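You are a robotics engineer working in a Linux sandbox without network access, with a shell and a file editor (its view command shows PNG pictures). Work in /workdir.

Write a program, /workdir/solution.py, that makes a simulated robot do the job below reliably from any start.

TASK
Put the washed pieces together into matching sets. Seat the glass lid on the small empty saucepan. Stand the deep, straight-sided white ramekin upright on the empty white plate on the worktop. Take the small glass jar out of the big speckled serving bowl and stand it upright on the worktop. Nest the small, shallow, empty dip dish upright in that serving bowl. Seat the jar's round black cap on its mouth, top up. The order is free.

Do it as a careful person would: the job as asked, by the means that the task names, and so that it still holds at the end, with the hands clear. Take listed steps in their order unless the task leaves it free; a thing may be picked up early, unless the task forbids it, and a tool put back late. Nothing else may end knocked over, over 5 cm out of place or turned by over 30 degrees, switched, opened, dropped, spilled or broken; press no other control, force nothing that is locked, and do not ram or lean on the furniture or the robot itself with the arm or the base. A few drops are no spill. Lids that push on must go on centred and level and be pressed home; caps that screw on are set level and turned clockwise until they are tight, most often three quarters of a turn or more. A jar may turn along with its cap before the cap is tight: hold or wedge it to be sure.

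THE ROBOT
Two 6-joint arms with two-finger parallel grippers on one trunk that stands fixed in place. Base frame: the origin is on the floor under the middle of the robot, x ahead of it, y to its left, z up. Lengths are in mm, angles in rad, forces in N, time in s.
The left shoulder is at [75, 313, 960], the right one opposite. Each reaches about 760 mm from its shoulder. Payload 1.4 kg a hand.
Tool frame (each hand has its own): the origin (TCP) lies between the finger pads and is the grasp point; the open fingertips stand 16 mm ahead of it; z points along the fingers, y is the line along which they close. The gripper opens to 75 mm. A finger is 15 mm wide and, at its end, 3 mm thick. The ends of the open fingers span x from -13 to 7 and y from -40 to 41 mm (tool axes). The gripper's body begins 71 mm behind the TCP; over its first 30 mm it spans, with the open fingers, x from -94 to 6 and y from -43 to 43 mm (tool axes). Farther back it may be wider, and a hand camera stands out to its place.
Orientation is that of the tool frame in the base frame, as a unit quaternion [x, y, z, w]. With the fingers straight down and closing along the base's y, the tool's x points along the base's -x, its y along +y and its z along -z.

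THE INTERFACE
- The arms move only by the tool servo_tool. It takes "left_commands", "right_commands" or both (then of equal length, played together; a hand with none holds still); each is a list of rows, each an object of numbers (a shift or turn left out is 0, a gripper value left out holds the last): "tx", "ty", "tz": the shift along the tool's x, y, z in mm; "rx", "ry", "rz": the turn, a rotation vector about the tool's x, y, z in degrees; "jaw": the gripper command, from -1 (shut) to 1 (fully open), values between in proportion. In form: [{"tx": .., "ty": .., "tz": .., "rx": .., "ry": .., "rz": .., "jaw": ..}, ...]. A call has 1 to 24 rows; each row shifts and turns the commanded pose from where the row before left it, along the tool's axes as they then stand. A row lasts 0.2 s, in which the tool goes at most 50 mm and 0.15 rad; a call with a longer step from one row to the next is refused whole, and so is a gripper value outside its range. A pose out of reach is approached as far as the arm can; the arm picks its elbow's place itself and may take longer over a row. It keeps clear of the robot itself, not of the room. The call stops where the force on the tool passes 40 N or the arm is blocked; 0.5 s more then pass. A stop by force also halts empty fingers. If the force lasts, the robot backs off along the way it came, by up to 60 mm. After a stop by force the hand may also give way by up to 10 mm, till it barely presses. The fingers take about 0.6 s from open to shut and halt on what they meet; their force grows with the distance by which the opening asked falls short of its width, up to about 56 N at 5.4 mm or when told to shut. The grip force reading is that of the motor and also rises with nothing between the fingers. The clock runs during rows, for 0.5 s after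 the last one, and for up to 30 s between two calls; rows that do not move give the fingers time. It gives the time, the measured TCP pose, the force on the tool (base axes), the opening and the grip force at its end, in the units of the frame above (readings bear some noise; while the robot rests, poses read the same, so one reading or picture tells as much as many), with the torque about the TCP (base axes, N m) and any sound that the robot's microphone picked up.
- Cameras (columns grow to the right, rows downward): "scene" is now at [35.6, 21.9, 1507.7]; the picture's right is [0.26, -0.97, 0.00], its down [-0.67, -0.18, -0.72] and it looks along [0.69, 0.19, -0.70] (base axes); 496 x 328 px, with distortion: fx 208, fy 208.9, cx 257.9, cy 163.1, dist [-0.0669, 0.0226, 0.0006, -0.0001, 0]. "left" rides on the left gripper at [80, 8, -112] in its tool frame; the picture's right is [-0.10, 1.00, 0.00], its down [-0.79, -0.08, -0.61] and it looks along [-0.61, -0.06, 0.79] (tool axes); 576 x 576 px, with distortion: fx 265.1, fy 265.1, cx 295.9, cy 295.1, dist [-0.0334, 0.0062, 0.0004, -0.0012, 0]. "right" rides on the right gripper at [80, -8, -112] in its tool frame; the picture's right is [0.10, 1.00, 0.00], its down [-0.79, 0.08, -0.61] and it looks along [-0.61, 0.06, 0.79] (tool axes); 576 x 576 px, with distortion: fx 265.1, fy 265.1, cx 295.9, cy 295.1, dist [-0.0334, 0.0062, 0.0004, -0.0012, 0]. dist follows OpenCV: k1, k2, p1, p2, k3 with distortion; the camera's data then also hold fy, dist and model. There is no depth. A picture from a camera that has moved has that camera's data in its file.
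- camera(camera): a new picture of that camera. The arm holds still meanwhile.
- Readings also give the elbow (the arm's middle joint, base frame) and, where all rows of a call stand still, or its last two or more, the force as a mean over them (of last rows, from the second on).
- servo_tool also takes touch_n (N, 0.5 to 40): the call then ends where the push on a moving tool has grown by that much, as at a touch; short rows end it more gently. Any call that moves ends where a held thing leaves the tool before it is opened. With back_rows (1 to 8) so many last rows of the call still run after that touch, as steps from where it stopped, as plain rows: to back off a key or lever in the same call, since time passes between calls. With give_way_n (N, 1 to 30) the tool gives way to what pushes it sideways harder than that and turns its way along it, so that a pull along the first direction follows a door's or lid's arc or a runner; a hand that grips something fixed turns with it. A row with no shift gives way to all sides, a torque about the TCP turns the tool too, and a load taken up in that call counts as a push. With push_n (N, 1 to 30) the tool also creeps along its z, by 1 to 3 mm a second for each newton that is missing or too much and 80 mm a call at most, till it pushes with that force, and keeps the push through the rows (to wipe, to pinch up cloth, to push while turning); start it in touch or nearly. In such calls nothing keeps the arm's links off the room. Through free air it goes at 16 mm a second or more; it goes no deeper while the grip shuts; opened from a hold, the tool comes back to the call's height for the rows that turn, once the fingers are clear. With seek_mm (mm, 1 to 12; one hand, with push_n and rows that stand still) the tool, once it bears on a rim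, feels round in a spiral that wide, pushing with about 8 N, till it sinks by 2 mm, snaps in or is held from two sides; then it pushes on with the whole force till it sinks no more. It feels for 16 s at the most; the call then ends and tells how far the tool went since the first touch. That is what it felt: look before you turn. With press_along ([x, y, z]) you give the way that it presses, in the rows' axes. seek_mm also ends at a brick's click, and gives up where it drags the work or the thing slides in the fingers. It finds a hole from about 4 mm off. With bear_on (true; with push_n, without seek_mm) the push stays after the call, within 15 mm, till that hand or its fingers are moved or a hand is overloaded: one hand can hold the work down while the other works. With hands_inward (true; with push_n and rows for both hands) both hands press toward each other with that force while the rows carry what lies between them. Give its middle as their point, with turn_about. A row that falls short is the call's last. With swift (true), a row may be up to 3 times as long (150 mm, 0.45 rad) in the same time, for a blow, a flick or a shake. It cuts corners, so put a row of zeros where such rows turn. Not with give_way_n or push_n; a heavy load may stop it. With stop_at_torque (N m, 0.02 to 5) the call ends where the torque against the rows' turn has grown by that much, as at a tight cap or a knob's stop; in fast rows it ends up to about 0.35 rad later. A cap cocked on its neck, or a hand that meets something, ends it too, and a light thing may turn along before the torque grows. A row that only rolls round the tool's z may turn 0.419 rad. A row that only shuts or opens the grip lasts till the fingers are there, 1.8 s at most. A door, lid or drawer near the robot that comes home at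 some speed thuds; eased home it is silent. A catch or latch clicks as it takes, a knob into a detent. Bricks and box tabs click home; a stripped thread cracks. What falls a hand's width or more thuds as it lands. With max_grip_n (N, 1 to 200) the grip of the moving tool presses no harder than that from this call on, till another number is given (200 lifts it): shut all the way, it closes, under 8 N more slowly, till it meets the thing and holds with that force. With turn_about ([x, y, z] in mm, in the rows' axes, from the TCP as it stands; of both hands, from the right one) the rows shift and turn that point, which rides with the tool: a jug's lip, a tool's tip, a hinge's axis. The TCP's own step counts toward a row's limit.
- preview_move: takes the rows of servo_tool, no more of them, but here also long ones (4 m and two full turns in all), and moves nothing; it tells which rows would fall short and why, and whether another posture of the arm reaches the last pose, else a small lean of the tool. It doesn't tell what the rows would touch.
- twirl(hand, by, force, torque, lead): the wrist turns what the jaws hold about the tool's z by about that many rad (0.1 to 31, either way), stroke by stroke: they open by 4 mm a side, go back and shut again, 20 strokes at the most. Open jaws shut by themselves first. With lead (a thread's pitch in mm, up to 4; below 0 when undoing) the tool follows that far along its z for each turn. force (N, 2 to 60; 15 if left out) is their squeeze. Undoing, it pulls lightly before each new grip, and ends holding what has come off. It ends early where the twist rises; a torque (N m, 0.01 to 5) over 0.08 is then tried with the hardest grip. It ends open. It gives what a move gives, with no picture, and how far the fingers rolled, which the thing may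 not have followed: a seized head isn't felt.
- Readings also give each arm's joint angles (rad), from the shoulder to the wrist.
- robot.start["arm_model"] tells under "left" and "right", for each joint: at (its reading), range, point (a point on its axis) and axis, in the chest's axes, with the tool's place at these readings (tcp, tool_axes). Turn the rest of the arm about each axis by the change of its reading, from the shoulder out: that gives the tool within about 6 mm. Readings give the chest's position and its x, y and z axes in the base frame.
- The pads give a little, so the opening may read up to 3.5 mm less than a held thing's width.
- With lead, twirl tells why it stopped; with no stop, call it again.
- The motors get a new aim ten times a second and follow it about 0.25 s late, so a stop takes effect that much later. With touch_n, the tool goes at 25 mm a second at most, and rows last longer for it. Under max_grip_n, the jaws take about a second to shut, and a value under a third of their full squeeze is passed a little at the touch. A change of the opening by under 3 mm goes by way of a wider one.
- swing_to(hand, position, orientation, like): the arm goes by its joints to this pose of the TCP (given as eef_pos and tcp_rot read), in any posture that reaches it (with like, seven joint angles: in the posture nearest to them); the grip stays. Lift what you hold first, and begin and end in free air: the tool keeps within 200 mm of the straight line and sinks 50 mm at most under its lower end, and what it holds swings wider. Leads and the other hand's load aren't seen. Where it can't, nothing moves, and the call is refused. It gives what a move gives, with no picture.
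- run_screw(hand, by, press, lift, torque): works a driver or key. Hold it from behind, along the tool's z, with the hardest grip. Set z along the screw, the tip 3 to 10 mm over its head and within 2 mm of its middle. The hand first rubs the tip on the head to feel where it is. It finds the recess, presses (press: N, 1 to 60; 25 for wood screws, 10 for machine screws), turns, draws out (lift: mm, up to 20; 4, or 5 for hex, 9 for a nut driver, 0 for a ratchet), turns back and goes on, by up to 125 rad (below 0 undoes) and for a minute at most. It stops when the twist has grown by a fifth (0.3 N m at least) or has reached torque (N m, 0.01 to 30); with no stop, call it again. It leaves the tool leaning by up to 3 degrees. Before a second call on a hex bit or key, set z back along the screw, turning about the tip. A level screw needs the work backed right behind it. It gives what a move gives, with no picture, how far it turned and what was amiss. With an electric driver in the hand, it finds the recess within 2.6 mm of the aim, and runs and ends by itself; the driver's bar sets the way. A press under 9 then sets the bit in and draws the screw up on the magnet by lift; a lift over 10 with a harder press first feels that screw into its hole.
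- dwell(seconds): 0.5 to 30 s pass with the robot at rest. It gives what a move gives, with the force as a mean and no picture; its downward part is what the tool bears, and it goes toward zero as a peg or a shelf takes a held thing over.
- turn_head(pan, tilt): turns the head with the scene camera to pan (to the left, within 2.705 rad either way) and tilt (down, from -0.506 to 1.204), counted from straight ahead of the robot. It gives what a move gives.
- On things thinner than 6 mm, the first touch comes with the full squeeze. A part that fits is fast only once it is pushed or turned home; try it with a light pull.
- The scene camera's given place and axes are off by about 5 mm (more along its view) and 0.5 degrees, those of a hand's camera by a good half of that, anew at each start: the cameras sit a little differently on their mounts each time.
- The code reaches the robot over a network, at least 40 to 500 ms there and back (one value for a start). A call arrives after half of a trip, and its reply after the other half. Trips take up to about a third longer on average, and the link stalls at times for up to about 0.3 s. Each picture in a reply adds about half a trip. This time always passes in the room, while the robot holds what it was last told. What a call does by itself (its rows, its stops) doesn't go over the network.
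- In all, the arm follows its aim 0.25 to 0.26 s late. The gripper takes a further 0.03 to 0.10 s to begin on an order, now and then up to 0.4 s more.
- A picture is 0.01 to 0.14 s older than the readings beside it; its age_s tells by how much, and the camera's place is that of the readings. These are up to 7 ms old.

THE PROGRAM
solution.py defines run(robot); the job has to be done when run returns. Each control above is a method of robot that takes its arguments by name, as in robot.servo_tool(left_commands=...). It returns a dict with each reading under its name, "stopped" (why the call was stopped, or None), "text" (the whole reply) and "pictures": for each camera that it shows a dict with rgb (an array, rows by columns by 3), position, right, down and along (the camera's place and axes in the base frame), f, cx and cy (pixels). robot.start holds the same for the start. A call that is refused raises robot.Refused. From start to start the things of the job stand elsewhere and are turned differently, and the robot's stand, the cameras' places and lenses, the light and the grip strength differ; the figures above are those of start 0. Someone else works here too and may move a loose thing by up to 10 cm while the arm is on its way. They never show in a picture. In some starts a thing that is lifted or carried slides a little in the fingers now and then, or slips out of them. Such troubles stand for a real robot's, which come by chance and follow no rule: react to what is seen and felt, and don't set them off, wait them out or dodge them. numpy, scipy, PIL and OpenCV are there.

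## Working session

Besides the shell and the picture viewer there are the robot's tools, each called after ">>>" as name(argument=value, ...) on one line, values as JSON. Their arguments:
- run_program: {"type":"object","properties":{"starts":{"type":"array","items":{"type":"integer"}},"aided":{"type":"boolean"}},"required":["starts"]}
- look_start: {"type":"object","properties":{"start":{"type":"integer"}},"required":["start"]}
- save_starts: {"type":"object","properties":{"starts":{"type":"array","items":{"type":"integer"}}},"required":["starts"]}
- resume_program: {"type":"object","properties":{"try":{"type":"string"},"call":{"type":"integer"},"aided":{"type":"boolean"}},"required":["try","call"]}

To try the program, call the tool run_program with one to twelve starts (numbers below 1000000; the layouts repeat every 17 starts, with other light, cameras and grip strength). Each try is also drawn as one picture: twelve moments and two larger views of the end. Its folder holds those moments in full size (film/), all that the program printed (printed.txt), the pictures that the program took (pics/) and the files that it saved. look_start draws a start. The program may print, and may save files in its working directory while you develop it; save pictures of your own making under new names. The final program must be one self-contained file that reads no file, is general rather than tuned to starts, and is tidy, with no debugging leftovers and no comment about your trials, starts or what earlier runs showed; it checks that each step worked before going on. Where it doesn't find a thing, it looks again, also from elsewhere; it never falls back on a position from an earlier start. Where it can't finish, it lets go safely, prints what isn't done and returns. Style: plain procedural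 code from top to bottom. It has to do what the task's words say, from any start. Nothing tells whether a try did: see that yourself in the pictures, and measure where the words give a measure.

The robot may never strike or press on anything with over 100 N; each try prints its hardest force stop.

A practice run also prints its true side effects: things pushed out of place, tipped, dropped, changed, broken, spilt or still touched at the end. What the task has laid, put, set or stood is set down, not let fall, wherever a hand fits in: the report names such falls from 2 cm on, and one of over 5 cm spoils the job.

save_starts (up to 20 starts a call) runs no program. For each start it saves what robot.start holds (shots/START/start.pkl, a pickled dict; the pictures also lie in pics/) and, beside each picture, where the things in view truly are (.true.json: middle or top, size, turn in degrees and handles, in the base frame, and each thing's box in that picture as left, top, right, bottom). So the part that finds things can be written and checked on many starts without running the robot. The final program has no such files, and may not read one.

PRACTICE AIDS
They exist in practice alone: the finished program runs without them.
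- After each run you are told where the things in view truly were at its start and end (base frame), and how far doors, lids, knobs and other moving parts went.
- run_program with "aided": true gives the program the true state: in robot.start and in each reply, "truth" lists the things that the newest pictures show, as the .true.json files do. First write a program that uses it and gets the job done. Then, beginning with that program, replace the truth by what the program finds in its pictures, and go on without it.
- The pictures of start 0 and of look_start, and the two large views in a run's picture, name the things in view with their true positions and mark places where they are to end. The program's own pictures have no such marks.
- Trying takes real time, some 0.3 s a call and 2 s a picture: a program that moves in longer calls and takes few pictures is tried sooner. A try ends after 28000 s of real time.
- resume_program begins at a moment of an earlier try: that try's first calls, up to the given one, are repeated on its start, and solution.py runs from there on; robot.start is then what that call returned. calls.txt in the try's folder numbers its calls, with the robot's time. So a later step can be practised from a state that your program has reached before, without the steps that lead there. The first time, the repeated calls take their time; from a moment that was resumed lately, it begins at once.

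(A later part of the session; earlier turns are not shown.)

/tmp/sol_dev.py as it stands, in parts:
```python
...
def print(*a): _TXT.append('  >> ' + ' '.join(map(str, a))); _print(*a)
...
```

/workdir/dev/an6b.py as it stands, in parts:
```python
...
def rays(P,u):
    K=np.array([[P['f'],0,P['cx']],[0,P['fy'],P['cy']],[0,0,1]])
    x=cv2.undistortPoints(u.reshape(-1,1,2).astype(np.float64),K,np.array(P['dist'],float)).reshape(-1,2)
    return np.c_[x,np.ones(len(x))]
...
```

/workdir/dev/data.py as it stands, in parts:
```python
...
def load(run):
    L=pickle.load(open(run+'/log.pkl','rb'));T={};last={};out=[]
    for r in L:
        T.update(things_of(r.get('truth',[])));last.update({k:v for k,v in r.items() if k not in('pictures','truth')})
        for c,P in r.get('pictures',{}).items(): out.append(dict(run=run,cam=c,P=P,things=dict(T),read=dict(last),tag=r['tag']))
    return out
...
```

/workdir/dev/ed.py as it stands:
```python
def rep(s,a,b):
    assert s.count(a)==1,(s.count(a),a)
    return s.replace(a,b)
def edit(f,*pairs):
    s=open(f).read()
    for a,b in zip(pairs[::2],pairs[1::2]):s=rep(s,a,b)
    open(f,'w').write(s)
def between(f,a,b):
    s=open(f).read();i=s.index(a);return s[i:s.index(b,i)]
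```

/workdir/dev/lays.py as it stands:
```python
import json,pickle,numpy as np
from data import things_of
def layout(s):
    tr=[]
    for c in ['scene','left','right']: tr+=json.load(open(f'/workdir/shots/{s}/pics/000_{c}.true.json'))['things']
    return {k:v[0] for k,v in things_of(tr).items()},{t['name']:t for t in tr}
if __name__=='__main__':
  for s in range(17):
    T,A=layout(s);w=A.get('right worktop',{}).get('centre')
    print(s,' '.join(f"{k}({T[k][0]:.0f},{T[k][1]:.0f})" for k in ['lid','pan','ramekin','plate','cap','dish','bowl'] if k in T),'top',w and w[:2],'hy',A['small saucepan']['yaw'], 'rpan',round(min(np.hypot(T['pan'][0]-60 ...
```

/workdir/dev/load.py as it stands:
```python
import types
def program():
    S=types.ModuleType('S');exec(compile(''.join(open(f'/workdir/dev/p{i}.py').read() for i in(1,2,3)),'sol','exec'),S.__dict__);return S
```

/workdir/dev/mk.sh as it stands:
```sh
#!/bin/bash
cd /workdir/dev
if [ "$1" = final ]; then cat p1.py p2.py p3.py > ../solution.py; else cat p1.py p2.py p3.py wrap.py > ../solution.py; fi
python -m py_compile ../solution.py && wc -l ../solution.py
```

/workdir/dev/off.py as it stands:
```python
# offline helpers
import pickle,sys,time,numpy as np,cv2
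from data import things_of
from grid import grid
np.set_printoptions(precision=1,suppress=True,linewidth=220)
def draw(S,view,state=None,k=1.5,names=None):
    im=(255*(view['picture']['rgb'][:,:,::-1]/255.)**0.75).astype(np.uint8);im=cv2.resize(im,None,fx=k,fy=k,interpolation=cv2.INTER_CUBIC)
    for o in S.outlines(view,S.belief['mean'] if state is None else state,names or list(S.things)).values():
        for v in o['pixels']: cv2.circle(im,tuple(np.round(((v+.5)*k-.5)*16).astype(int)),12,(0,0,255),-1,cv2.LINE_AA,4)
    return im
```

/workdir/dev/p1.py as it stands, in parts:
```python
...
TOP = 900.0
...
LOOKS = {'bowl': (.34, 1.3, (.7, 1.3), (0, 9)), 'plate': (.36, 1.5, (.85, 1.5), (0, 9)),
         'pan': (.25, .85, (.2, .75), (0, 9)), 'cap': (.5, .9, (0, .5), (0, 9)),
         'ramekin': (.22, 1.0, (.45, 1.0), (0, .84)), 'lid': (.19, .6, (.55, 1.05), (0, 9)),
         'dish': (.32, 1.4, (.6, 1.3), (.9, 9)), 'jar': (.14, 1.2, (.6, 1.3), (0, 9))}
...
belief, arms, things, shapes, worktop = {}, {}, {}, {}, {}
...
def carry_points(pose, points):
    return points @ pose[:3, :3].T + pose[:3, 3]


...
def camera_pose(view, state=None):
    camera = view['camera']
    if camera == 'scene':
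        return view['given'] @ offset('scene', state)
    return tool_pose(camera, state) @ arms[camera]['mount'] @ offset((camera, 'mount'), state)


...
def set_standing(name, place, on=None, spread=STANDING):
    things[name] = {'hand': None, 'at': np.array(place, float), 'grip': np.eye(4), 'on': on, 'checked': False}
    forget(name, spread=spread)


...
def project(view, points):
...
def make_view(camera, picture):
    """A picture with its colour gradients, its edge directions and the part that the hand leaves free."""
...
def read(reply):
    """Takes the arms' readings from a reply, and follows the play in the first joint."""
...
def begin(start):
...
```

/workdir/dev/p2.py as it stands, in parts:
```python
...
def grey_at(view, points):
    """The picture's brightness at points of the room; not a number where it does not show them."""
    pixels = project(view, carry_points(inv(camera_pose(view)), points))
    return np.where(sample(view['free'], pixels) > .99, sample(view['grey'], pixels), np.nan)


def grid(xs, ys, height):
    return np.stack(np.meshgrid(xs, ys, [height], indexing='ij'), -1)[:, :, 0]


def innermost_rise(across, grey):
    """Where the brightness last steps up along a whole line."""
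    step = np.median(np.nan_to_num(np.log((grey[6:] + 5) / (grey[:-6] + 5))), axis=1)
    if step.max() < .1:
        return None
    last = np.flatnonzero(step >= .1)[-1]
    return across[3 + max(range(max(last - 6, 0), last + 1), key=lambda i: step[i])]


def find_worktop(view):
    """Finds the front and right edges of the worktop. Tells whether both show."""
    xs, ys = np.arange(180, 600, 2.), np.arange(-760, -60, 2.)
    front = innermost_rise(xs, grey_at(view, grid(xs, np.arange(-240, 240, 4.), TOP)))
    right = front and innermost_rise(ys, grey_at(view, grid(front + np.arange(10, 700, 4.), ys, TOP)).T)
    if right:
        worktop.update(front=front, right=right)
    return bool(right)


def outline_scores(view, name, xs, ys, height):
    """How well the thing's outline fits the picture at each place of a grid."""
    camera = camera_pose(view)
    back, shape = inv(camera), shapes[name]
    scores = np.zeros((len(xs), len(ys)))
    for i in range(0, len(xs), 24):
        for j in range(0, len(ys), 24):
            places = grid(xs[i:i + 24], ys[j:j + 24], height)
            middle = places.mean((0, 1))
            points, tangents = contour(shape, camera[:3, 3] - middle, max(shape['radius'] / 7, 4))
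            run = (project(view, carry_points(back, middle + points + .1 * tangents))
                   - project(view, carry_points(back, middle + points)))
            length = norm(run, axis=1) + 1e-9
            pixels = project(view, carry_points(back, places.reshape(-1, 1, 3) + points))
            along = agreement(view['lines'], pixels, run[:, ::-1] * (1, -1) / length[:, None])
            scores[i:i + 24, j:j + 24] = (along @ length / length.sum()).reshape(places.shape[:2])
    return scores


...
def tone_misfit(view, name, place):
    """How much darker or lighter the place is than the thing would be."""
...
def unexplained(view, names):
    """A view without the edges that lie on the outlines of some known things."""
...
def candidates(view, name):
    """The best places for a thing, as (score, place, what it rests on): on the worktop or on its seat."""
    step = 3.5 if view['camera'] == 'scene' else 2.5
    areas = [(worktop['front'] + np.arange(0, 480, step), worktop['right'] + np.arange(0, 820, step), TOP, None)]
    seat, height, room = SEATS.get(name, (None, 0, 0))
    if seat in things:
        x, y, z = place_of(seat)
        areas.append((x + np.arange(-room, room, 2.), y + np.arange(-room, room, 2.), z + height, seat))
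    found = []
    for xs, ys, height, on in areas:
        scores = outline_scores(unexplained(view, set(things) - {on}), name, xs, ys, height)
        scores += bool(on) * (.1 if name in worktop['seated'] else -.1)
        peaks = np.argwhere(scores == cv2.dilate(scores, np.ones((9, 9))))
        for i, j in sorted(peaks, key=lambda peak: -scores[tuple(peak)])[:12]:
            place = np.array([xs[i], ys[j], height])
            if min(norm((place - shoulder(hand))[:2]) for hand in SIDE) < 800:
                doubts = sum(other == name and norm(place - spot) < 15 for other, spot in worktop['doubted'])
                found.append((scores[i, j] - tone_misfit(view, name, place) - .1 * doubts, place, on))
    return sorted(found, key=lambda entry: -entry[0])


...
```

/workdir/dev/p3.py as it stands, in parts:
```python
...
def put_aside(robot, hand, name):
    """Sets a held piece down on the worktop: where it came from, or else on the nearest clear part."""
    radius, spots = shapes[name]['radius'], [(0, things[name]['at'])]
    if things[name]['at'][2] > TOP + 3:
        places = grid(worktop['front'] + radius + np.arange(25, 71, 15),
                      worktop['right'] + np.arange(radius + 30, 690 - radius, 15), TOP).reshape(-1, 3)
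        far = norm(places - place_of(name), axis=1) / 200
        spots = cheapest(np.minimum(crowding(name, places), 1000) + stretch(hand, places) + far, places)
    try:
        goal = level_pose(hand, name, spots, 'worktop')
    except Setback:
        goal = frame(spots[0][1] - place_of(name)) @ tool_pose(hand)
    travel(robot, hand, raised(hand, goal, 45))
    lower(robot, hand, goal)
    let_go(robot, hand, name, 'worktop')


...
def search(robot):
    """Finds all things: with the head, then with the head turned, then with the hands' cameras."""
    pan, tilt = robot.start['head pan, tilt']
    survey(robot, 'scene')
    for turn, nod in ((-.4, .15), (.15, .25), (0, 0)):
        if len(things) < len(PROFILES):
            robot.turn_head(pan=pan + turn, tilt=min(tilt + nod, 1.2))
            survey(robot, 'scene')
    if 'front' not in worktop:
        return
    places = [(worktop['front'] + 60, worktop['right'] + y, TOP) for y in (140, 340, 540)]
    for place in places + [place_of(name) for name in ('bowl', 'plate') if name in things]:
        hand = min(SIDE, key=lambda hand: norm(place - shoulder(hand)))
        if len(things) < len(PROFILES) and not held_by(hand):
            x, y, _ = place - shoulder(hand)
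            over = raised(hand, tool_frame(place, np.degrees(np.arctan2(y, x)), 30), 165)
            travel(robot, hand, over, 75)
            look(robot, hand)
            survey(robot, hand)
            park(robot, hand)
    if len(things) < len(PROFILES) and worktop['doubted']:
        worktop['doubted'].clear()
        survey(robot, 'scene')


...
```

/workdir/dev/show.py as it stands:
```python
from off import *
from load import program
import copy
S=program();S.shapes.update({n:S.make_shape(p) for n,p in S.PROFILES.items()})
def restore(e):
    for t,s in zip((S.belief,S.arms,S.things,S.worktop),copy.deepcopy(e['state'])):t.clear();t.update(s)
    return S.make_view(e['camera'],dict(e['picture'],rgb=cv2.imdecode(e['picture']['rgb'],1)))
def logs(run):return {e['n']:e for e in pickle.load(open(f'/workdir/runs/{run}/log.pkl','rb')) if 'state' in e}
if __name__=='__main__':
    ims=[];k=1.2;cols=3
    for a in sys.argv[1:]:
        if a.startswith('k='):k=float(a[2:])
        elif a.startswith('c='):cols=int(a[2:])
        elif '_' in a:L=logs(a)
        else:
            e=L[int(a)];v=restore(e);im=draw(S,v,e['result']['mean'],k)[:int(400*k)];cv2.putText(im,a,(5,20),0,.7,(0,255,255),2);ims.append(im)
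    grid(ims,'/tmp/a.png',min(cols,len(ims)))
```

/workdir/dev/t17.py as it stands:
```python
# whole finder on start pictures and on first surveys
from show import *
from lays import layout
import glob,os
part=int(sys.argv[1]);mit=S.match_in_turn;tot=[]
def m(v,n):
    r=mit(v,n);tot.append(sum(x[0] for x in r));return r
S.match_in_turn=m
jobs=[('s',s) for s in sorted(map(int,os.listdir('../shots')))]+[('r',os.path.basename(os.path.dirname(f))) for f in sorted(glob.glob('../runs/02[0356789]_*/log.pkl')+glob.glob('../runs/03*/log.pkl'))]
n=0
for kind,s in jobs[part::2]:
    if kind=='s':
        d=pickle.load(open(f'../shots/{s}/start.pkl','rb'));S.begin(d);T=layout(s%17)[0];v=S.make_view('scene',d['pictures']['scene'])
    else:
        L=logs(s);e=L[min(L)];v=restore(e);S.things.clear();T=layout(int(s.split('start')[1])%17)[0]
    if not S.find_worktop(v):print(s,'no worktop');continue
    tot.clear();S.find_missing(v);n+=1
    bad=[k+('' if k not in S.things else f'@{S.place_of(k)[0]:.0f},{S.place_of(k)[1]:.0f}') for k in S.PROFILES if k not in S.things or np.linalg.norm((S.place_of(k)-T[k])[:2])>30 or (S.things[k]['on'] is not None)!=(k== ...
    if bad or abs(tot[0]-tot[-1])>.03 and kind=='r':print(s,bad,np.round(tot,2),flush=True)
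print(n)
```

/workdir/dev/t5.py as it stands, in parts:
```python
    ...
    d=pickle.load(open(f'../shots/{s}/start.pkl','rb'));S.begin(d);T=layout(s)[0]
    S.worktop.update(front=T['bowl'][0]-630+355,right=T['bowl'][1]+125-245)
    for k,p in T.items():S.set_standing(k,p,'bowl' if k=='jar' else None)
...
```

```bash
cd /workdir/dev; export OMP_NUM_THREADS=1; python - <<'E'
from ed import *
src=open('p2.py').read()
old=src[src.index('def innermost_rise'):src.index('def outline_scores')]
edit('p2.py',old,'''def find_worktop(view):
    """Finds the worktop's front edge, where the brightness last steps up, and the dark hob to its left."""
    xs, ys = np.arange(180, 600, 2.), np.arange(-100, 900, 3.)
    grey = grey_at(view, grid(xs, np.arange(-240, 240, 4.), TOP))
    step = np.median(np.nan_to_num(np.log((grey[6:] + 5) / (grey[:-6] + 5))), axis=1)
    if step.max() < .1:
        return False
    last = np.flatnonzero(step >= .1)[-1]
    front = xs[3 + max(range(max(last - 6, 0), last + 1), key=lambda i: step[i])]
    grey = grey_at(view, grid(front + np.arange(90, 750, 4.), ys, TOP))
    dark = (grey < .38 * np.median(np.nan_to_num(grey[:, :100]))).mean(0) > .5
    if dark.any():
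        worktop.update(front=front, hob=ys[dark.argmax()])
    return dark.any()


''',"worktop['right'] + np.arange(0, 820, step)","worktop['hob'] - np.arange(120, 900, step)")
edit('p3.py',"worktop['right'] + np.arange(radius + 30, 690 - radius, 15)","worktop['hob'] - np.arange(210 + radius, 825 - radius, 15)",
"(worktop['front'] + 60, worktop['right'] + y, TOP) for y in (140, 340, 540)","(worktop['front'] + 60, worktop['hob'] - y, TOP) for y in (735, 535, 335)")
E
./mk.sh; sed -i "s/right=T\['bowl'\]\[1\]+125-245/hob=T['bowl'][1]+755/" t5.py; sed -i "s/    if bad or abs.*/    e=(S.worktop['front']-T['bowl'][0]+275,S.worktop['hob']-T['bowl'][1]-755);E.append(e)\n    if set(bad)-{'dish'}:print(s,bad,np.round(tot,2),e,flush=True)/; s/^n=0/n=0;E=[]/; s/^print(n)/print(n,np.percentile(E,[0,3,50,97,100],axis=0).T.round().tolist())/" t17.py; grep -n "'right'\]" p*.py; time (python t17.py 0 > /tmp/o0 & python t17.py 1 > /tmp/o1; wait); cat /tmp/o0 /tmp/o1 | sed 's/np.float64//g'
```

```text
1522 ../solution.py
p1.py:316:    left, _, right = np.linalg.svd(np.array([picture['right'], picture['down'], picture['along']], float).T)
2033 ['dish', 'jar@711,-438'] [3.2 3.2] ((11.0), (2.0))
2053 ['dish@382,431'] [3.7 3.7] ((-1.0), (21.0))
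2055 ['lid'] [3.6 3.4] ((3.0), (-2.0))
65 [[-13.0, -9.0, 1.0, 11.0, 13.0], [-22.0, -19.0, -2.0, 45.0, 49.0]]
1 ['dish@382,428'] [3.7 3.7] ((-1.0), (21.0))
1030 ['dish', 'jar@706,-442'] [3.1 3.1] ((5.0), (-10.0))
2036 ['dish@390,429'] [3.6 3.6] ((11.0), (33.0))
025_start61 ['jar@712,-431'] [3.9 3.9] ((11.0), (-1.0))
65 [[-15.0, -9.0, 1.0, 11.0, 13.0], [-31.0, -21.0, 0.0, 35.0, 42.0]]
real	3m37.650s
user	7m6.375s
sys	0m1.623s
```

```bash
cd /workdir/dev; export OMP_NUM_THREADS=1; cat > t20.py <<'E'
from show import *
from lays import layout
import os
part=int(sys.argv[1]);out=[]
for s in sorted(map(int,os.listdir('../shots')))[part::2]:
    d=pickle.load(open(f'../shots/{s}/start.pkl','rb'));S.begin(d);T=layout(s%17)[0];v=S.make_view('scene',d['pictures']['scene']);S.find_worktop(v)
    for name in ('dish','lid','pan','ramekin','cap','plate','bowl'):
        S.things.clear()
        for k,p in T.items():
            if k!=name and k!='jar':S.set_standing(k,p)
        p=T[name];sc=S.outline_scores(S.unexplained(v,set(S.things)),name,p[0]+np.arange(-21,22,3.5),p[1]+np.arange(-21,22,3.5),900)
        i,j=np.unravel_index(sc.argmax(),sc.shape);q=np.array([p[0]-21+3.5*i,p[1]-21+3.5*j,900]);tm=S.tone_misfit(v,name,q)
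        x,y=S.project(v,S.carry_points(np.linalg.inv(S.camera_pose(v)),p+(0,0,15))).astype(int)
        crop=np.pad(d['pictures']['scene']['rgb'],((60,60),(60,60),(0,0)))[y+25:y+95,x+25:x+95,::-1]
        out.append((name,s,sc.max(),tm,crop))
pickle.dump(out,open(f'/tmp/D{part}.pkl','wb'))
E
(python t20.py 0 & python t20.py 1; wait); python - <<'E'
from show import *
D=pickle.load(open('/tmp/D0.pkl','rb'))+pickle.load(open('/tmp/D1.pkl','rb'));ims=[]
for name in ('lid','pan','ramekin','cap','plate','bowl','dish'):
    E=sorted([e for e in D if e[0]==name],key=lambda e:e[2]-e[3]);g=np.array([e[2]-e[3] for e in E]);print(name,S.LOOKS[name][0],np.percentile(g,[0,3,10,50]).round(2),(g<S.LOOKS[name][0]).sum())
    if name=='dish':E=[e for e in E if (e[4].mean(2)[22:48,22:48]<.45*np.median(e[4].max(2))).mean()<.1 and e[2]>.15]
    for e in E[:12 if name in('dish','lid') else 6 if name in ('pan','ramekin') else 0]:
        im=cv2.resize(e[4],(140,140),interpolation=cv2.INTER_CUBIC);cv2.putText(im,f'{e[1]} {e[2]:.2f}-{e[3]:.2f}',(1,11),0,.42,(0,255,255),1);ims.append(im)
grid(ims,'/tmp/a.png',12)
E
```

```text
lid 0.19 [0.2 0.2 0.3 0.3] 1
pan 0.25 [0.3 0.3 0.4 0.4] 0
ramekin 0.22 [0.3 0.3 0.3 0.4] 0
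cap 0.5 [0.7 0.7 0.8 0.8] 0
plate 0.36 [0.4 0.5 0.5 0.6] 0
bowl 0.34 [0.4 0.4 0.5 0.5] 0
dish 0.32 [0.  0.1 0.2 0.4] 41
```

View /tmp/a.png

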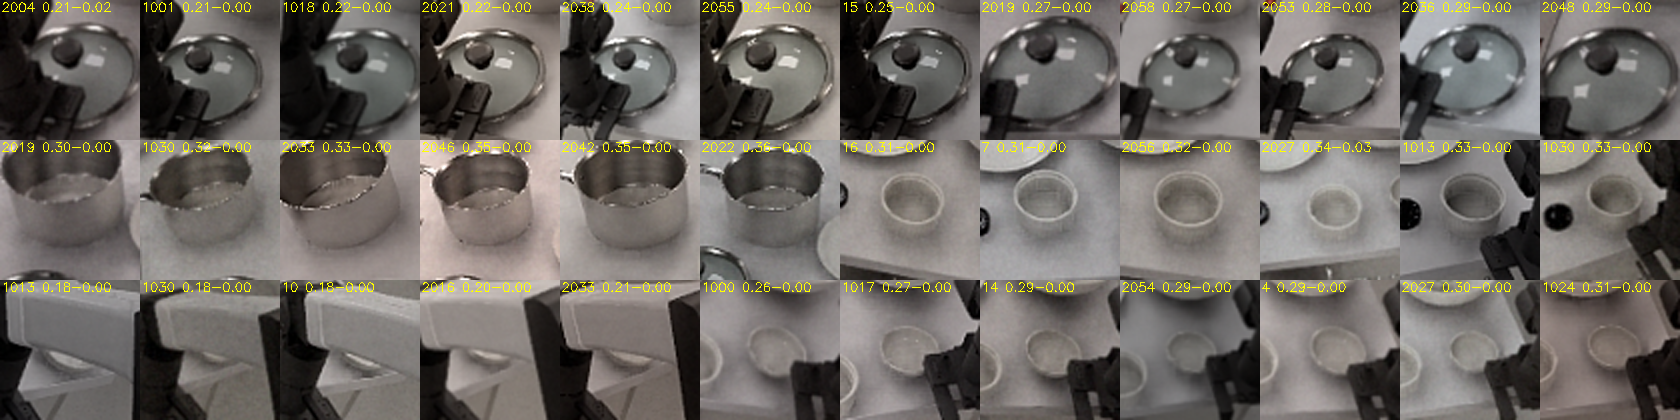

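```bash
cd /workdir/dev; export OMP_NUM_THREADS=1; ./mk.sh; awk 'length>120{print FILENAME": "FNR}' p1.py p2.py p3.py; python t5.py 0 10 | cut -c1-220
```

```text
1522 ../solution.py
0: lid l t60 s0 L479 g18/32 c0 | ram l t45 s0 L478 g11/6 c0 | jar r t45 s0 L367 g14/23 c0 @15 | dis r t35 s0 L492 g18/7 c12 | cap l t25 s0 L461 g21/36 c0 | [5.8, 6.1] 1s
10: lid l t85 s0 L484 g20/24 c0 | ram r t50 s0 L479 g10/6 c0 | jar r t50 s0 L350 g13/24 c0 @-45 | dis r t45 s7 L498 g14/5 c24 | cap r t30 s0 L460 g22/35 c0 | [8.0, inf] 2s
```

>>> run_program(starts=[2045,2011,2021,2033,35,36,37,38,39,40], aided=true)

```text
start 2045: the program ran to its end; ended at 597 s after 310 calls; force stops 0; side effects: none; picture: runs/029_start2045/film.png
truly, at the start (base frame, mm): small saucepan lid middle [371.0, 218.0, 929.0], turned 179.0 degrees; small saucepan middle [625.0, 275.0, 949.0], turned 90.0 degrees; ramekin middle [409.0, -96.0, 923.0], turned -86.0 degrees; side plate middle [580.0, -5.0, 910.0], turned -90.0 degrees; green pesto jar middle [580.0, -225.0, 950.0], turned -90.0 degrees; right worktop top [720.0, 15.0, 900.0], turned -90.0 degrees; dip dish middle [397.0, -290.0, 915.0], turned -146.0 degrees; serving bowl middle [580.0, -225.0, 942.0], turned -90.0 degrees; lid middle [400.0, 40.0, 906.0], turned -90.0 degrees; hob isolator switch middle [550.0, -381.0, 720.0], turned to 90.0 degrees (shut 0.0, open 90.0); inset hob front knob middle [465.0, 438.0, 920.0], turned to 0.0 degrees (shut 0.0, open 240.0); inset hob rear knob middle [570.0, 438.0, 920.0], turned to 0.0 degrees (shut 0.0, open 240.0)
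truly, at the end (base frame, mm): small saucepan lid middle [624.0, 191.0, 1015.0], turned -179.0 degrees; small saucepan middle [625.0, 275.0, 949.0], turned 90.0 degrees; ramekin middle [579.0, -6.0, 929.0], turned -72.0 degrees; side plate middle [580.0, -5.0, 910.0], turned -90.0 degrees; green pesto jar middle [365.0, -97.0, 943.0], turned -72.0 degrees; right worktop top [720.0, 15.0, 900.0], turned -90.0 degrees; dip dish middle [582.0, -217.0, 922.0], turned -140.0 degrees; serving bowl middle [580.0, -225.0, 942.0], turned -90.0 degrees; lid middle [365.0, -97.0, 983.0], turned -14.0 degrees; inset hob front knob middle [465.0, 438.0, 920.0], turned to 0.0 degrees (shut 0.0, open 240.0); inset hob rear knob middle [570.0, 438.0, 920.0], turned to 0.0 degrees (shut 0.0, open 240.0); striped tea towel middle [542.0, 799.0, 915.0], its own corners [[744.0, 760.0, 913.0], [774.0, 735.0, 913.0], [468.0, 710.0, 913.0], [422.0, 696.0, 915.0]], 38% lying open
truly, parts that move: hob isolator switch turns from 0 (shut) to 90 (open) degrees: 90 at the start, 90 to 90 on the way, 90 at the end; inset hob front knob turns from 0 (shut) to 240 (open) degrees: 0 at the start, 0 to 0 on the way, 0 at the end; inset hob rear knob turns from 0 (shut) to 240 (open) degrees: 0 at the start, 0 to 0 on the way, 0 at the end; top utensil chest drawer slides from 0 (shut) to 475 (open) mm: 0 at the start, 0 to 0 on the way, 0 at the end; second utensil chest drawer slides from 0 (shut) to 475 (open) mm: 0 at the start, 0 to 0 on the way, 0 at the end
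All pieces are in place and the cap is tight.

start 2011: the program ran to its end; ended at 801 s after 381 calls; force stops 0; side effects: none; picture: runs/029_start2011/film.png
truly, at the start (base frame, mm): small saucepan lid middle [371.0, 218.0, 929.0], turned 179.0 degrees; small saucepan middle [625.0, 275.0, 949.0], turned 90.0 degrees; ramekin middle [409.0, -96.0, 923.0], turned -86.0 degrees; side plate middle [580.0, -5.0, 910.0], turned -90.0 degrees; green pesto jar middle [580.0, -225.0, 950.0], turned -90.0 degrees; right worktop top [720.0, 15.0, 900.0], turned -90.0 degrees; dip dish middle [397.0, -290.0, 915.0], turned -146.0 degrees; serving bowl middle [580.0, -225.0, 942.0], turned -90.0 degrees; lid middle [400.0, 40.0, 906.0], turned -90.0 degrees; hob isolator switch middle [550.0, -381.0, 720.0], turned to 90.0 degrees (shut 0.0, open 90.0); inset hob front knob middle [465.0, 438.0, 920.0], turned to 0.0 degrees (shut 0.0, open 240.0); inset hob rear knob middle [570.0, 438.0, 920.0], turned to 0.0 degrees (shut 0.0, open 240.0)
truly, at the end (base frame, mm): small saucepan lid middle [624.0, 193.0, 1016.0], turned -178.0 degrees; small saucepan middle [625.0, 275.0, 949.0], turned 90.0 degrees; ramekin middle [582.0, -5.0, 929.0], turned -73.0 degrees; side plate middle [580.0, -5.0, 910.0], turned -90.0 degrees; green pesto jar middle [368.0, -98.0, 943.0], turned -66.0 degrees; right worktop top [720.0, 15.0, 900.0], turned -90.0 degrees; dip dish middle [581.0, -216.0, 922.0], turned -151.0 degrees; serving bowl middle [580.0, -225.0, 942.0], turned -90.0 degrees; lid middle [368.0, -98.0, 983.0], turned -7.0 degrees; inset hob front knob middle [465.0, 438.0, 920.0], turned to 0.0 degrees (shut 0.0, open 240.0); inset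 hob rear knob middle [570.0, 438.0, 920.0], turned to 0.0 degrees (shut 0.0, open 240.0); striped tea towel middle [542.0, 799.0, 915.0], its own corners [[744.0, 760.0, 913.0], [774.0, 735.0, 913.0], [468.0, 710.0, 913.0], [422.0, 696.0, 915.0]], 38% lying open
truly, parts that move: hob isolator switch turns from 0 (shut) to 90 (open) degrees: 90 at the start, 90 to 90 on the way, 90 at the end; inset hob front knob turns from 0 (shut) to 240 (open) degrees: 0 at the start, 0 to 0 on the way, 0 at the end; inset hob rear knob turns from 0 (shut) to 240 (open) degrees: 0 at the start, 0 to 0 on the way, 0 at the end; top utensil chest drawer slides from 0 (shut) to 475 (open) mm: 0 at the start, 0 to 0 on the way, 0 at the end; second utensil chest drawer slides from 0 (shut) to 475 (open) mm: 0 at the start, 0 to 0 on the way, 0 at the end
Setback: the dish is not where it was thought to be.
All pieces are in place and the cap is tight.

start 2021: the program ran to its end; ended at 710 s after 326 calls; force stops 0; side effects: none; picture: runs/029_start2021/film.png
truly, at the start (base frame, mm): small saucepan lid middle [453.0, 273.0, 929.0], turned -8.0 degrees; small saucepan middle [675.0, 325.0, 949.0], turned 90.0 degrees; ramekin middle [445.0, -7.0, 923.0], turned 153.0 degrees; side plate middle [630.0, 45.0, 910.0], turned -90.0 degrees; green pesto jar middle [630.0, -175.0, 950.0], turned -90.0 degrees; right worktop top [770.0, 65.0, 900.0], turned -90.0 degrees; dip dish middle [405.0, -131.0, 915.0], turned 77.0 degrees; serving bowl middle [630.0, -175.0, 942.0], turned -90.0 degrees; lid middle [450.0, 90.0, 906.0], turned -90.0 degrees; inset hob front knob middle [515.0, 488.0, 920.0], turned to 0.0 degrees (shut 0.0, open 240.0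); hob isolator switch middle [600.0, -331.0, 720.0], turned to 90.0 degrees (shut 0.0, open 90.0); inset hob rear knob middle [620.0, 488.0, 920.0], turned to 0.0 degrees (shut 0.0, open 240.0); top utensil chest drawer middle [592.0, 50.0, 779.0], slid to 0.0 (shut 0.0, open 475.0)
truly, at the end (base frame, mm): small saucepan lid middle [676.0, 241.0, 1015.0], turned -10.0 degrees; small saucepan middle [675.0, 325.0, 949.0], turned 90.0 degrees; ramekin middle [631.0, 45.0, 929.0], turned 149.0 degrees; side plate middle [630.0, 45.0, 910.0], turned -90.0 degrees; green pesto jar middle [416.0, -9.0, 943.0], turned -62.0 degrees; right worktop top [770.0, 65.0, 900.0], turned -90.0 degrees; dip dish middle [637.0, -166.0, 922.0], turned 40.0 degrees; serving bowl middle [630.0, -175.0, 942.0], turned -90.0 degrees; lid middle [416.0, -9.0, 983.0], turned 17.0 degrees; inset hob front knob middle [515.0, 488.0, 920.0], turned to 0.0 degrees (shut 0.0, open 240.0); inset hob rear knob middle [620.0, 488.0, 920.0], turned to 0.0 degrees (shut 0.0, open 240.0)
truly, parts that move: inset hob front knob turns from 0 (shut) to 240 (open) degrees: 0 at the start, 0 to 0 on the way, 0 at the end; hob isolator switch turns from 0 (shut) to 90 (open) degrees: 90 at the start, 90 to 90 on the way, 90 at the end; inset hob rear knob turns from 0 (shut) to 240 (open) degrees: 0 at the start, 0 to 0 on the way, 0 at the end; top utensil chest drawer slides from 0 (shut) to 475 (open) mm: 0 at the start, 0 to 0 on the way, 0 at the end; second utensil chest drawer slides from 0 (shut) to 475 (open) mm: 0 at the start, 0 to 0 on the way, 0 at the end
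All pieces are in place and the cap is tight.

start 2033: the program ran to its end; ended at 656 s after 311 calls; force stops 0; side effects: none; picture: runs/029_start2033/film.png
truly, at the start (base frame, mm): small saucepan lid middle [471.0, 47.0, 929.0], turned 2.0 degrees; small saucepan middle [730.0, 111.0, 949.0], turned 90.0 degrees; ramekin middle [479.0, -251.0, 923.0], turned -98.0 degrees; side plate middle [680.0, -205.0, 910.0], turned -90.0 degrees; green pesto jar middle [680.0, -425.0, 950.0], turned -90.0 degrees; right worktop top [820.0, -185.0, 900.0], turned -90.0 degrees; dip dish middle [446.0, -481.0, 915.0], turned 179.0 degrees; serving bowl middle [680.0, -425.0, 942.0], turned -90.0 degrees; lid middle [500.0, -160.0, 906.0], turned -90.0 degrees; inset hob front knob middle [565.0, 238.0, 920.0], turned to 0.0 degrees (shut 0.0, open 240.0); top utensil chest drawer middle [642.0, -200.0, 779.0], slid to 0.0 (shut 0.0, open 475.0); inset hob rear knob middle [670.0, 238.0, 920.0], turned to 0.0 degrees (shut 0.0, open 240.0); right pan cupboard door middle [444.0, 338.0, 510.0], turned to 0.0 degrees (shut 0.0, open 108.0); second utensil chest drawer middle [642.0, -200.0, 635.0], slid to 0.0 (shut 0.0, open 475.0); striped tea towel middle [642.0, 599.0, 915.0], its own corners [[844.0, 560.0, 913.0], [874.0, 535.0, 913.0], [568.0, 510.0, 913.0], [522.0, 496.0, 915.0]], 38% lying open
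truly, at the end (base frame, mm): small saucepan lid middle [730.0, 28.0, 1015.0], turned -3.0 degrees; small saucepan middle [730.0, 111.0, 949.0], turned 90.0 degrees; ramekin middle [683.0, -207.0, 929.0], turned -93.0 degrees; side plate middle [680.0, -205.0, 910.0], turned -90.0 degrees; green pesto jar middle [471.0, -52.0, 943.0], turned -48.0 degrees; right worktop top [820.0, -185.0, 900.0], turned -90.0 degrees; dip dish middle [678.0, -422.0, 922.0], turned -162.0 degrees; serving bowl middle [680.0, -425.0, 942.0], turned -90.0 degrees; lid middle [471.0, -52.0, 983.0], turned 12.0 degrees
truly, parts that move: inset hob front knob turns from 0 (shut) to 240 (open) degrees: 0 at the start, 0 to 0 on the way, 0 at the end; top utensil chest drawer slides from 0 (shut) to 475 (open) mm: 0 at the start, 0 to 0 on the way, 0 at the end; inset hob rear knob turns from 0 (shut) to 240 (open) degrees: 0 at the start, 0 to 0 on the way, 0 at the end; right pan cupboard door turns from 0 (shut) to 108 (open) degrees: 0 at the start, 0 to 0 on the way, 0 at the end; second utensil chest drawer slides from 0 (shut) to 475 (open) mm: 0 at the start, 0 to 0 on the way, 0 at the end; table hob rear knob turns from 0 (shut) to 240 (open) degrees: 0 at the start, 0 to 0 on the way, 0 at the end
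All pieces are in place and the cap is tight.

start 35: the program ran to its end; ended at 708 s after 313 calls; force stops 0; side effects: none; picture: runs/029_start35/film.png
truly, at the start (base frame, mm): small saucepan lid middle [470.0, 200.0, 929.0], turned -90.0 degrees; small saucepan middle [676.0, 282.0, 949.0], turned 91.0 degrees; ramekin middle [434.0, -140.0, 923.0], turned 43.0 degrees; side plate middle [630.0, -5.0, 910.0], turned -90.0 degrees; green pesto jar middle [630.0, -225.0, 950.0], turned -90.0 degrees; right worktop top [770.0, 15.0, 900.0], turned -90.0 degrees; dip dish middle [433.0, -298.0, 915.0], turned -85.0 degrees; serving bowl middle [630.0, -225.0, 942.0], turned -90.0 degrees; lid middle [450.0, 40.0, 906.0], turned -90.0 degrees; inset hob front knob middle [515.0, 438.0, 920.0], turned to 0.0 degrees (shut 0.0, open 240.0); inset hob rear knob middle [620.0, 438.0, 920.0], turned to 0.0 degrees (shut 0.0, open 240.0); top utensil chest drawer middle [592.0, 0.0, 779.0], slid to 0.0 (shut 0.0, open 475.0)
truly, at the end (base frame, mm): small saucepan lid middle [676.0, 200.0, 1016.0], turned -86.0 degrees; small saucepan middle [676.0, 282.0, 949.0], turned 91.0 degrees; ramekin middle [625.0, 0.0, 929.0], turned 42.0 degrees; side plate middle [630.0, -5.0, 910.0], turned -90.0 degrees; green pesto jar middle [419.0, -107.0, 943.0], turned -73.0 degrees; right worktop top [770.0, 15.0, 900.0], turned -90.0 degrees; dip dish middle [640.0, -225.0, 922.0], turned -45.0 degrees; serving bowl middle [630.0, -225.0, 942.0], turned -90.0 degrees; lid middle [419.0, -107.0, 983.0], turned -16.0 degrees; inset hob front knob middle [515.0, 438.0, 920.0], turned to 0.0 degrees (shut 0.0, open 240.0); inset hob rear knob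 middle [620.0, 438.0, 920.0], turned to 0.0 degrees (shut 0.0, open 240.0)
truly, parts that move: inset hob front knob turns from 0 (shut) to 240 (open) degrees: 0 at the start, 0 to 0 on the way, 0 at the end; inset hob rear knob turns from 0 (shut) to 240 (open) degrees: 0 at the start, 0 to 0 on the way, 0 at the end; top utensil chest drawer slides from 0 (shut) to 475 (open) mm: 0 at the start, 0 to 0 on the way, 0 at the end; second utensil chest drawer slides from 0 (shut) to 475 (open) mm: 0 at the start, 0 to 0 on the way, 0 at the end; hob isolator switch turns from 0 (shut) to 90 (open) degrees: 90 at the start, 90 to 90 on the way, 90 at the end
All pieces are in place and the cap is tight.

start 36: the program ran to its end; ended at 634 s after 299 calls; force stops 0; side effects: none; picture: runs/029_start36/film.png
truly, at the start (base frame, mm): small saucepan lid middle [470.0, 300.0, 929.0], turned -90.0 degrees; small saucepan middle [711.0, 404.0, 949.0], turned 99.0 degrees; ramekin middle [424.0, 28.0, 923.0], turned -175.0 degrees; side plate middle [630.0, 95.0, 910.0], turned -90.0 degrees; green pesto jar middle [630.0, -125.0, 950.0], turned -90.0 degrees; right worktop top [770.0, 115.0, 900.0], turned -90.0 degrees; dip dish middle [430.0, -102.0, 915.0], turned -74.0 degrees; serving bowl middle [630.0, -125.0, 942.0], turned -90.0 degrees; lid middle [450.0, 140.0, 906.0], turned -90.0 degrees; inset hob front knob middle [515.0, 538.0, 920.0], turned to 0.0 degrees (shut 0.0, open 240.0); hob isolator switch middle [600.0, -281.0, 720.0], turned to 90.0 degrees (shut 0.0, open 90.0); inset hob rear knob middle [620.0, 538.0, 920.0], turned to 0.0 degrees (shut 0.0, open 240.0); right pan cupboard door middle [394.0, 638.0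, 510.0], turned to 0.0 degrees (shut 0.0, open 108.0); striped tea towel middle [592.0, 899.0, 915.0], its own corners [[794.0, 860.0, 913.0], [824.0, 835.0, 913.0], [518.0, 810.0, 913.0], [472.0, 796.0, 915.0]], 38% lying open
truly, at the end (base frame, mm): small saucepan lid middle [724.0, 323.0, 1016.0], turned -89.0 degrees; small saucepan middle [711.0, 404.0, 949.0], turned 99.0 degrees; ramekin middle [630.0, 94.0, 929.0], turned -136.0 degrees; side plate middle [630.0, 95.0, 910.0], turned -90.0 degrees; green pesto jar middle [410.0, 31.0, 943.0], turned -65.0 degrees; right worktop top [770.0, 115.0, 900.0], turned -90.0 degrees; dip dish middle [637.0, -127.0, 922.0], turned -69.0 degrees; serving bowl middle [630.0, -125.0, 942.0], turned -90.0 degrees; lid middle [410.0, 31.0, 983.0], turned -17.0 degrees; inset hob front knob middle [515.0, 538.0, 920.0], turned to 0.0 degrees (shut 0.0, open 240.0); inset hob rear knob middle [620.0, 538.0, 920.0], turned to 0.0 degrees (shut 0.0, open 240.0)
truly, parts that move: inset hob front knob turns from 0 (shut) to 240 (open) degrees: 0 at the start, 0 to 0 on the way, 0 at the end; hob isolator switch turns from 0 (shut) to 90 (open) degrees: 90 at the start, 90 to 90 on the way, 90 at the end; inset hob rear knob turns from 0 (shut) to 240 (open) degrees: 0 at the start, 0 to 0 on the way, 0 at the end; right pan cupboard door turns from 0 (shut) to 108 (open) degrees: 0 at the start, 0 to 0 on the way, 0 at the end; top utensil chest drawer slides from 0 (shut) to 475 (open) mm: 0 at the start, 0 to 0 on the way, 0 at the end; second utensil chest drawer slides from 0 (shut) to 475 (open) mm: 0 at the start, 0 to 0 on the way, 0 at the end
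All pieces are in place and the cap is tight.

start 37: the program ran to its end; ended at 834 s after 372 calls; force stops 0; side effects: none; picture: runs/029_start37/film.png
truly, at the start (base frame, mm): small saucepan lid middle [431.0, 70.0, 929.0], turned -169.0 degrees; small saucepan middle [679.0, 138.0, 949.0], turned 94.0 degrees; ramekin middle [399.0, -226.0, 923.0], turned -154.0 degrees; side plate middle [630.0, -155.0, 910.0], turned -90.0 degrees; green pesto jar middle [630.0, -375.0, 950.0], turned -90.0 degrees; right worktop top [770.0, -135.0, 900.0], turned -90.0 degrees; dip dish middle [453.0, -430.0, 915.0], turned 118.0 degrees; serving bowl middle [630.0, -375.0, 942.0], turned -90.0 degrees; lid middle [450.0, -110.0, 906.0], turned -90.0 degrees; inset hob front knob middle [515.0, 288.0, 920.0], turned to 0.0 degrees (shut 0.0, open 240.0); inset hob rear knob middle [620.0, 288.0, 920.0], turned to 0.0 degrees (shut 0.0, open 240.0); top utensil chest drawer middle [592.0, -150.0, 779.0], slid to 0.0 (shut 0.0, open 475.0); right pan cupboard door middle [394.0, 388.0, 510.0], turned to 0.0 degrees (shut 0.0, open 108.0); second utensil chest drawer middle [592.0, -150.0, 635.0], slid to 0.0 (shut 0.0, open 475.0); striped tea towel middle [592.0, 649.0, 915.0], its own corners [[794.0, 610.0, 913.0], [824.0, 585.0, 913.0], [518.0, 560.0, 913.0], [472.0, 546.0, 915.0]], 38% lying open
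truly, at the end (base frame, mm): small saucepan lid middle [683.0, 56.0, 1015.0], turned -174.0 degrees; small saucepan middle [679.0, 138.0, 949.0], turned 94.0 degrees; ramekin middle [631.0, -156.0, 929.0], turned -145.0 degrees; side plate middle [630.0, -155.0, 910.0], turned -90.0 degrees; green pesto jar middle [419.0, 15.0, 943.0], turned -43.0 degrees; right worktop top [770.0, -135.0, 900.0], turned -90.0 degrees; dip dish middle [634.0, -386.0, 922.0], turned 164.0 degrees; serving bowl middle [630.0, -375.0, 942.0], turned -90.0 degrees; lid middle [419.0, 15.0, 983.0], turned 10.0 degrees; striped tea towel middle [592.0, 649.0, 915.0], its own corners [[794.0, 610.0, 913.0], [824.0, 585.0, 913.0], [518.0, 560.0, 913.0], [472.0, 546.0, 915.0]], 38% lying open; inset hob front knob middle [515.0, 288.0, 920.0], turned to 0.0 degrees (shut 0.0, open 240.0)
truly, parts that move: inset hob front knob turns from 0 (shut) to 240 (open) degrees: 0 at the start, 0 to 0 on the way, 0 at the end; inset hob rear knob turns from 0 (shut) to 240 (open) degrees: 0 at the start, 0 to 0 on the way, 0 at the end; top utensil chest drawer slides from 0 (shut) to 475 (open) mm: 0 at the start, 0 to 0 on the way, 0 at the end; right pan cupboard door turns from 0 (shut) to 108 (open) degrees: 0 at the start, 0 to 0 on the way, 0 at the end; second utensil chest drawer slides from 0 (shut) to 475 (open) mm: 0 at the start, 0 to 0 on the way, 0 at the end; table hob rear knob turns from 0 (shut) to 240 (open) degrees: 0 at the start, 0 to 0 on the way, 0 at the end
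Setback: the right arm stopped: stopped in row 1 (right hand): the held thing left the tool; the commanded pose is now the measured one.
All pieces are in place and the cap is tight.

start 38: the program ran to its end; ended at 629 s after 308 calls; force stops 0; side effects: none; picture: runs/029_start38/film.png
truly, at the start (base frame, mm): small saucepan lid middle [448.0, 236.0, 929.0], turned 113.0 degrees; small saucepan middle [700.0, 289.0, 949.0], turned 88.0 degrees; ramekin middle [420.0, -93.0, 923.0], turned 106.0 degrees; side plate middle [630.0, -5.0, 910.0], turned -90.0 degrees; green pesto jar middle [630.0, -225.0, 950.0], turned -90.0 degrees; right worktop top [770.0, 15.0, 900.0], turned -90.0 degrees; dip dish middle [441.0, -237.0, 915.0], turned 175.0 degrees; serving bowl middle [630.0, -225.0, 942.0], turned -90.0 degrees; lid middle [450.0, 40.0, 906.0], turned -90.0 degrees; inset hob front knob middle [515.0, 438.0, 920.0], turned to 0.0 degrees (shut 0.0, open 240.0); inset hob rear knob middle [620.0, 438.0, 920.0], turned to 0.0 degrees (shut 0.0, open 240.0); top utensil chest drawer middle [592.0, 0.0, 779.0], slid to 0.0 (shut 0.0, open 475.0)
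truly, at the end (base frame, mm): small saucepan lid middle [696.0, 207.0, 1015.0], turned 114.0 degrees; small saucepan middle [700.0, 289.0, 949.0], turned 88.0 degrees; ramekin middle [631.0, -5.0, 929.0], turned 123.0 degrees; side plate middle [630.0, -5.0, 910.0], turned -90.0 degrees; green pesto jar middle [411.0, -96.0, 943.0], turned -75.0 degrees; right worktop top [770.0, 15.0, 900.0], turned -90.0 degrees; dip dish middle [632.0, -235.0, 922.0], turned -156.0 degrees; serving bowl middle [630.0, -225.0, 942.0], turned -90.0 degrees; lid middle [411.0, -96.0, 983.0], turned -19.0 degrees; inset hob front knob middle [515.0, 438.0, 920.0], turned to 0.0 degrees (shut 0.0, open 240.0); inset hob rear knob middle [620.0, 438.0, 920.0], turned to 0.0 degrees (shut 0.0, open 240.0)
truly, parts that move: inset hob front knob turns from 0 (shut) to 240 (open) degrees: 0 at the start, 0 to 0 on the way, 0 at the end; inset hob rear knob turns from 0 (shut) to 240 (open) degrees: 0 at the start, 0 to 0 on the way, 0 at the end; top utensil chest drawer slides from 0 (shut) to 475 (open) mm: 0 at the start, 0 to 0 on the way, 0 at the end; second utensil chest drawer slides from 0 (shut) to 475 (open) mm: 0 at the start, 0 to 0 on the way, 0 at the end
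All pieces are in place and the cap is tight.

start 39: the program ran to its end; ended at 624 s after 307 calls; force stops 0; side effects: none; picture: runs/029_start39/film.png
truly, at the start (base frame, mm): small saucepan lid middle [371.0, 218.0, 929.0], turned 179.0 degrees; small saucepan middle [625.0, 275.0, 949.0], turned 90.0 degrees; ramekin middle [409.0, -96.0, 923.0], turned -86.0 degrees; side plate middle [580.0, -5.0, 910.0], turned -90.0 degrees; green pesto jar middle [580.0, -225.0, 950.0], turned -90.0 degrees; right worktop top [720.0, 15.0, 900.0], turned -90.0 degrees; dip dish middle [397.0, -290.0, 915.0], turned -146.0 degrees; serving bowl middle [580.0, -225.0, 942.0], turned -90.0 degrees; lid middle [400.0, 40.0, 906.0], turned -90.0 degrees; hob isolator switch middle [550.0, -381.0, 720.0], turned to 90.0 degrees (shut 0.0, open 90.0); inset hob front knob middle [465.0, 438.0, 920.0], turned to 0.0 degrees (shut 0.0, open 240.0); inset hob rear knob middle [570.0, 438.0, 920.0], turned to 0.0 degrees (shut 0.0, open 240.0); top utensil chest drawer middle [542.0, 0.0, 779.0], slid to 0.0 (shut 0.0, open 475.0)
truly, at the end (base frame, mm): small saucepan lid middle [624.0, 190.0, 1016.0], turned -177.0 degrees; small saucepan middle [625.0, 275.0, 949.0], turned 90.0 degrees; ramekin middle [582.0, -3.0, 929.0], turned -106.0 degrees; side plate middle [580.0, -5.0, 910.0], turned -90.0 degrees; green pesto jar middle [367.0, -107.0, 943.0], turned -67.0 degrees; right worktop top [720.0, 15.0, 900.0], turned -90.0 degrees; dip dish middle [584.0, -217.0, 922.0], turned -139.0 degrees; serving bowl middle [580.0, -225.0, 942.0], turned -90.0 degrees; lid middle [367.0, -107.0, 983.0], turned -14.0 degrees; inset hob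 front knob middle [465.0, 438.0, 920.0], turned to 0.0 degrees (shut 0.0, open 240.0); inset hob rear knob middle [570.0, 438.0, 920.0], turned to 0.0 degrees (shut 0.0, open 240.0); striped tea towel middle [542.0, 799.0, 915.0], its own corners [[744.0, 760.0, 913.0], [774.0, 735.0, 913.0], [468.0, 710.0, 913.0], [422.0, 696.0, 915.0]], 38% lying open
truly, parts that move: hob isolator switch turns from 0 (shut) to 90 (open) degrees: 90 at the start, 90 to 90 on the way, 90 at the end; inset hob front knob turns from 0 (shut) to 240 (open) degrees: 0 at the start, 0 to 0 on the way, 0 at the end; inset hob rear knob turns from 0 (shut) to 240 (open) degrees: 0 at the start, 0 to 0 on the way, 0 at the end; top utensil chest drawer slides from 0 (shut) to 475 (open) mm: 0 at the start, 0 to 0 on the way, 0 at the end; second utensil chest drawer slides from 0 (shut) to 475 (open) mm: 0 at the start, 0 to 0 on the way, 0 at the end
All pieces are in place and the cap is tight.

start 40: the program ran to its end; ended at 604 s after 298 calls; force stops 0; side effects: none; picture: runs/029_start40/film.png
truly, at the start (base frame, mm): small saucepan lid middle [441.0, 286.0, 929.0], turned -85.0 degrees; small saucepan middle [714.0, 361.0, 949.0], turned 76.0 degrees; ramekin middle [429.0, -35.0, 923.0], turned 155.0 degrees; side plate middle [630.0, 45.0, 910.0], turned -90.0 degrees; green pesto jar middle [630.0, -175.0, 950.0], turned -90.0 degrees; right worktop top [770.0, 65.0, 900.0], turned -90.0 degrees; dip dish middle [398.0, -254.0, 915.0], turned 16.0 degrees; serving bowl middle [630.0, -175.0, 942.0], turned -90.0 degrees; lid middle [450.0, 90.0, 906.0], turned -90.0 degrees; inset hob front knob middle [515.0, 488.0, 920.0], turned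 to 0.0 degrees (shut 0.0, open 240.0); hob isolator switch middle [600.0, -331.0, 720.0], turned to 90.0 degrees (shut 0.0, open 90.0); inset hob rear knob middle [620.0, 488.0, 920.0], turned to 0.0 degrees (shut 0.0, open 240.0); right pan cupboard door middle [394.0, 588.0, 510.0], turned to 0.0 degrees (shut 0.0, open 108.0)
truly, at the end (base frame, mm): small saucepan lid middle [694.0, 280.0, 1015.0], turned -85.0 degrees; small saucepan middle [714.0, 361.0, 949.0], turned 76.0 degrees; ramekin middle [629.0, 43.0, 929.0], turned -165.0 degrees; side plate middle [630.0, 45.0, 910.0], turned -90.0 degrees; green pesto jar middle [415.0, -43.0, 943.0], turned -69.0 degrees; right worktop top [770.0, 65.0, 900.0], turned -90.0 degrees; dip dish middle [642.0, -177.0, 922.0], turned 52.0 degrees; serving bowl middle [630.0, -175.0, 942.0], turned -90.0 degrees; lid middle [415.0, -43.0, 983.0], turned -18.0 degrees; inset hob front knob middle [515.0, 488.0, 920.0], turned to 0.0 degrees (shut 0.0, open 240.0); inset hob rear knob middle [620.0, 488.0, 920.0], turned to 0.0 degrees (shut 0.0, open 240.0)
truly, parts that move: inset hob front knob turns from 0 (shut) to 240 (open) degrees: 0 at the start, 0 to 0 on the way, 0 at the end; hob isolator switch turns from 0 (shut) to 90 (open) degrees: 90 at the start, 90 to 90 on the way, 90 at the end; inset hob rear knob turns from 0 (shut) to 240 (open) degrees: 0 at the start, 0 to 0 on the way, 0 at the end; right pan cupboard door turns from 0 (shut) to 108 (open) degrees: 0 at the start, 0 to 0 on the way, 0 at the end; top utensil chest drawer slides from 0 (shut) to 475 (open) mm: 0 at the start, 0 to 0 on the way, 0 at the end; second utensil chest drawer slides from 0 (shut) to 475 (open) mm: 0 at the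 start, 0 to 0 on the way, 0 at the end
All pieces are in place and the cap is tight.
```

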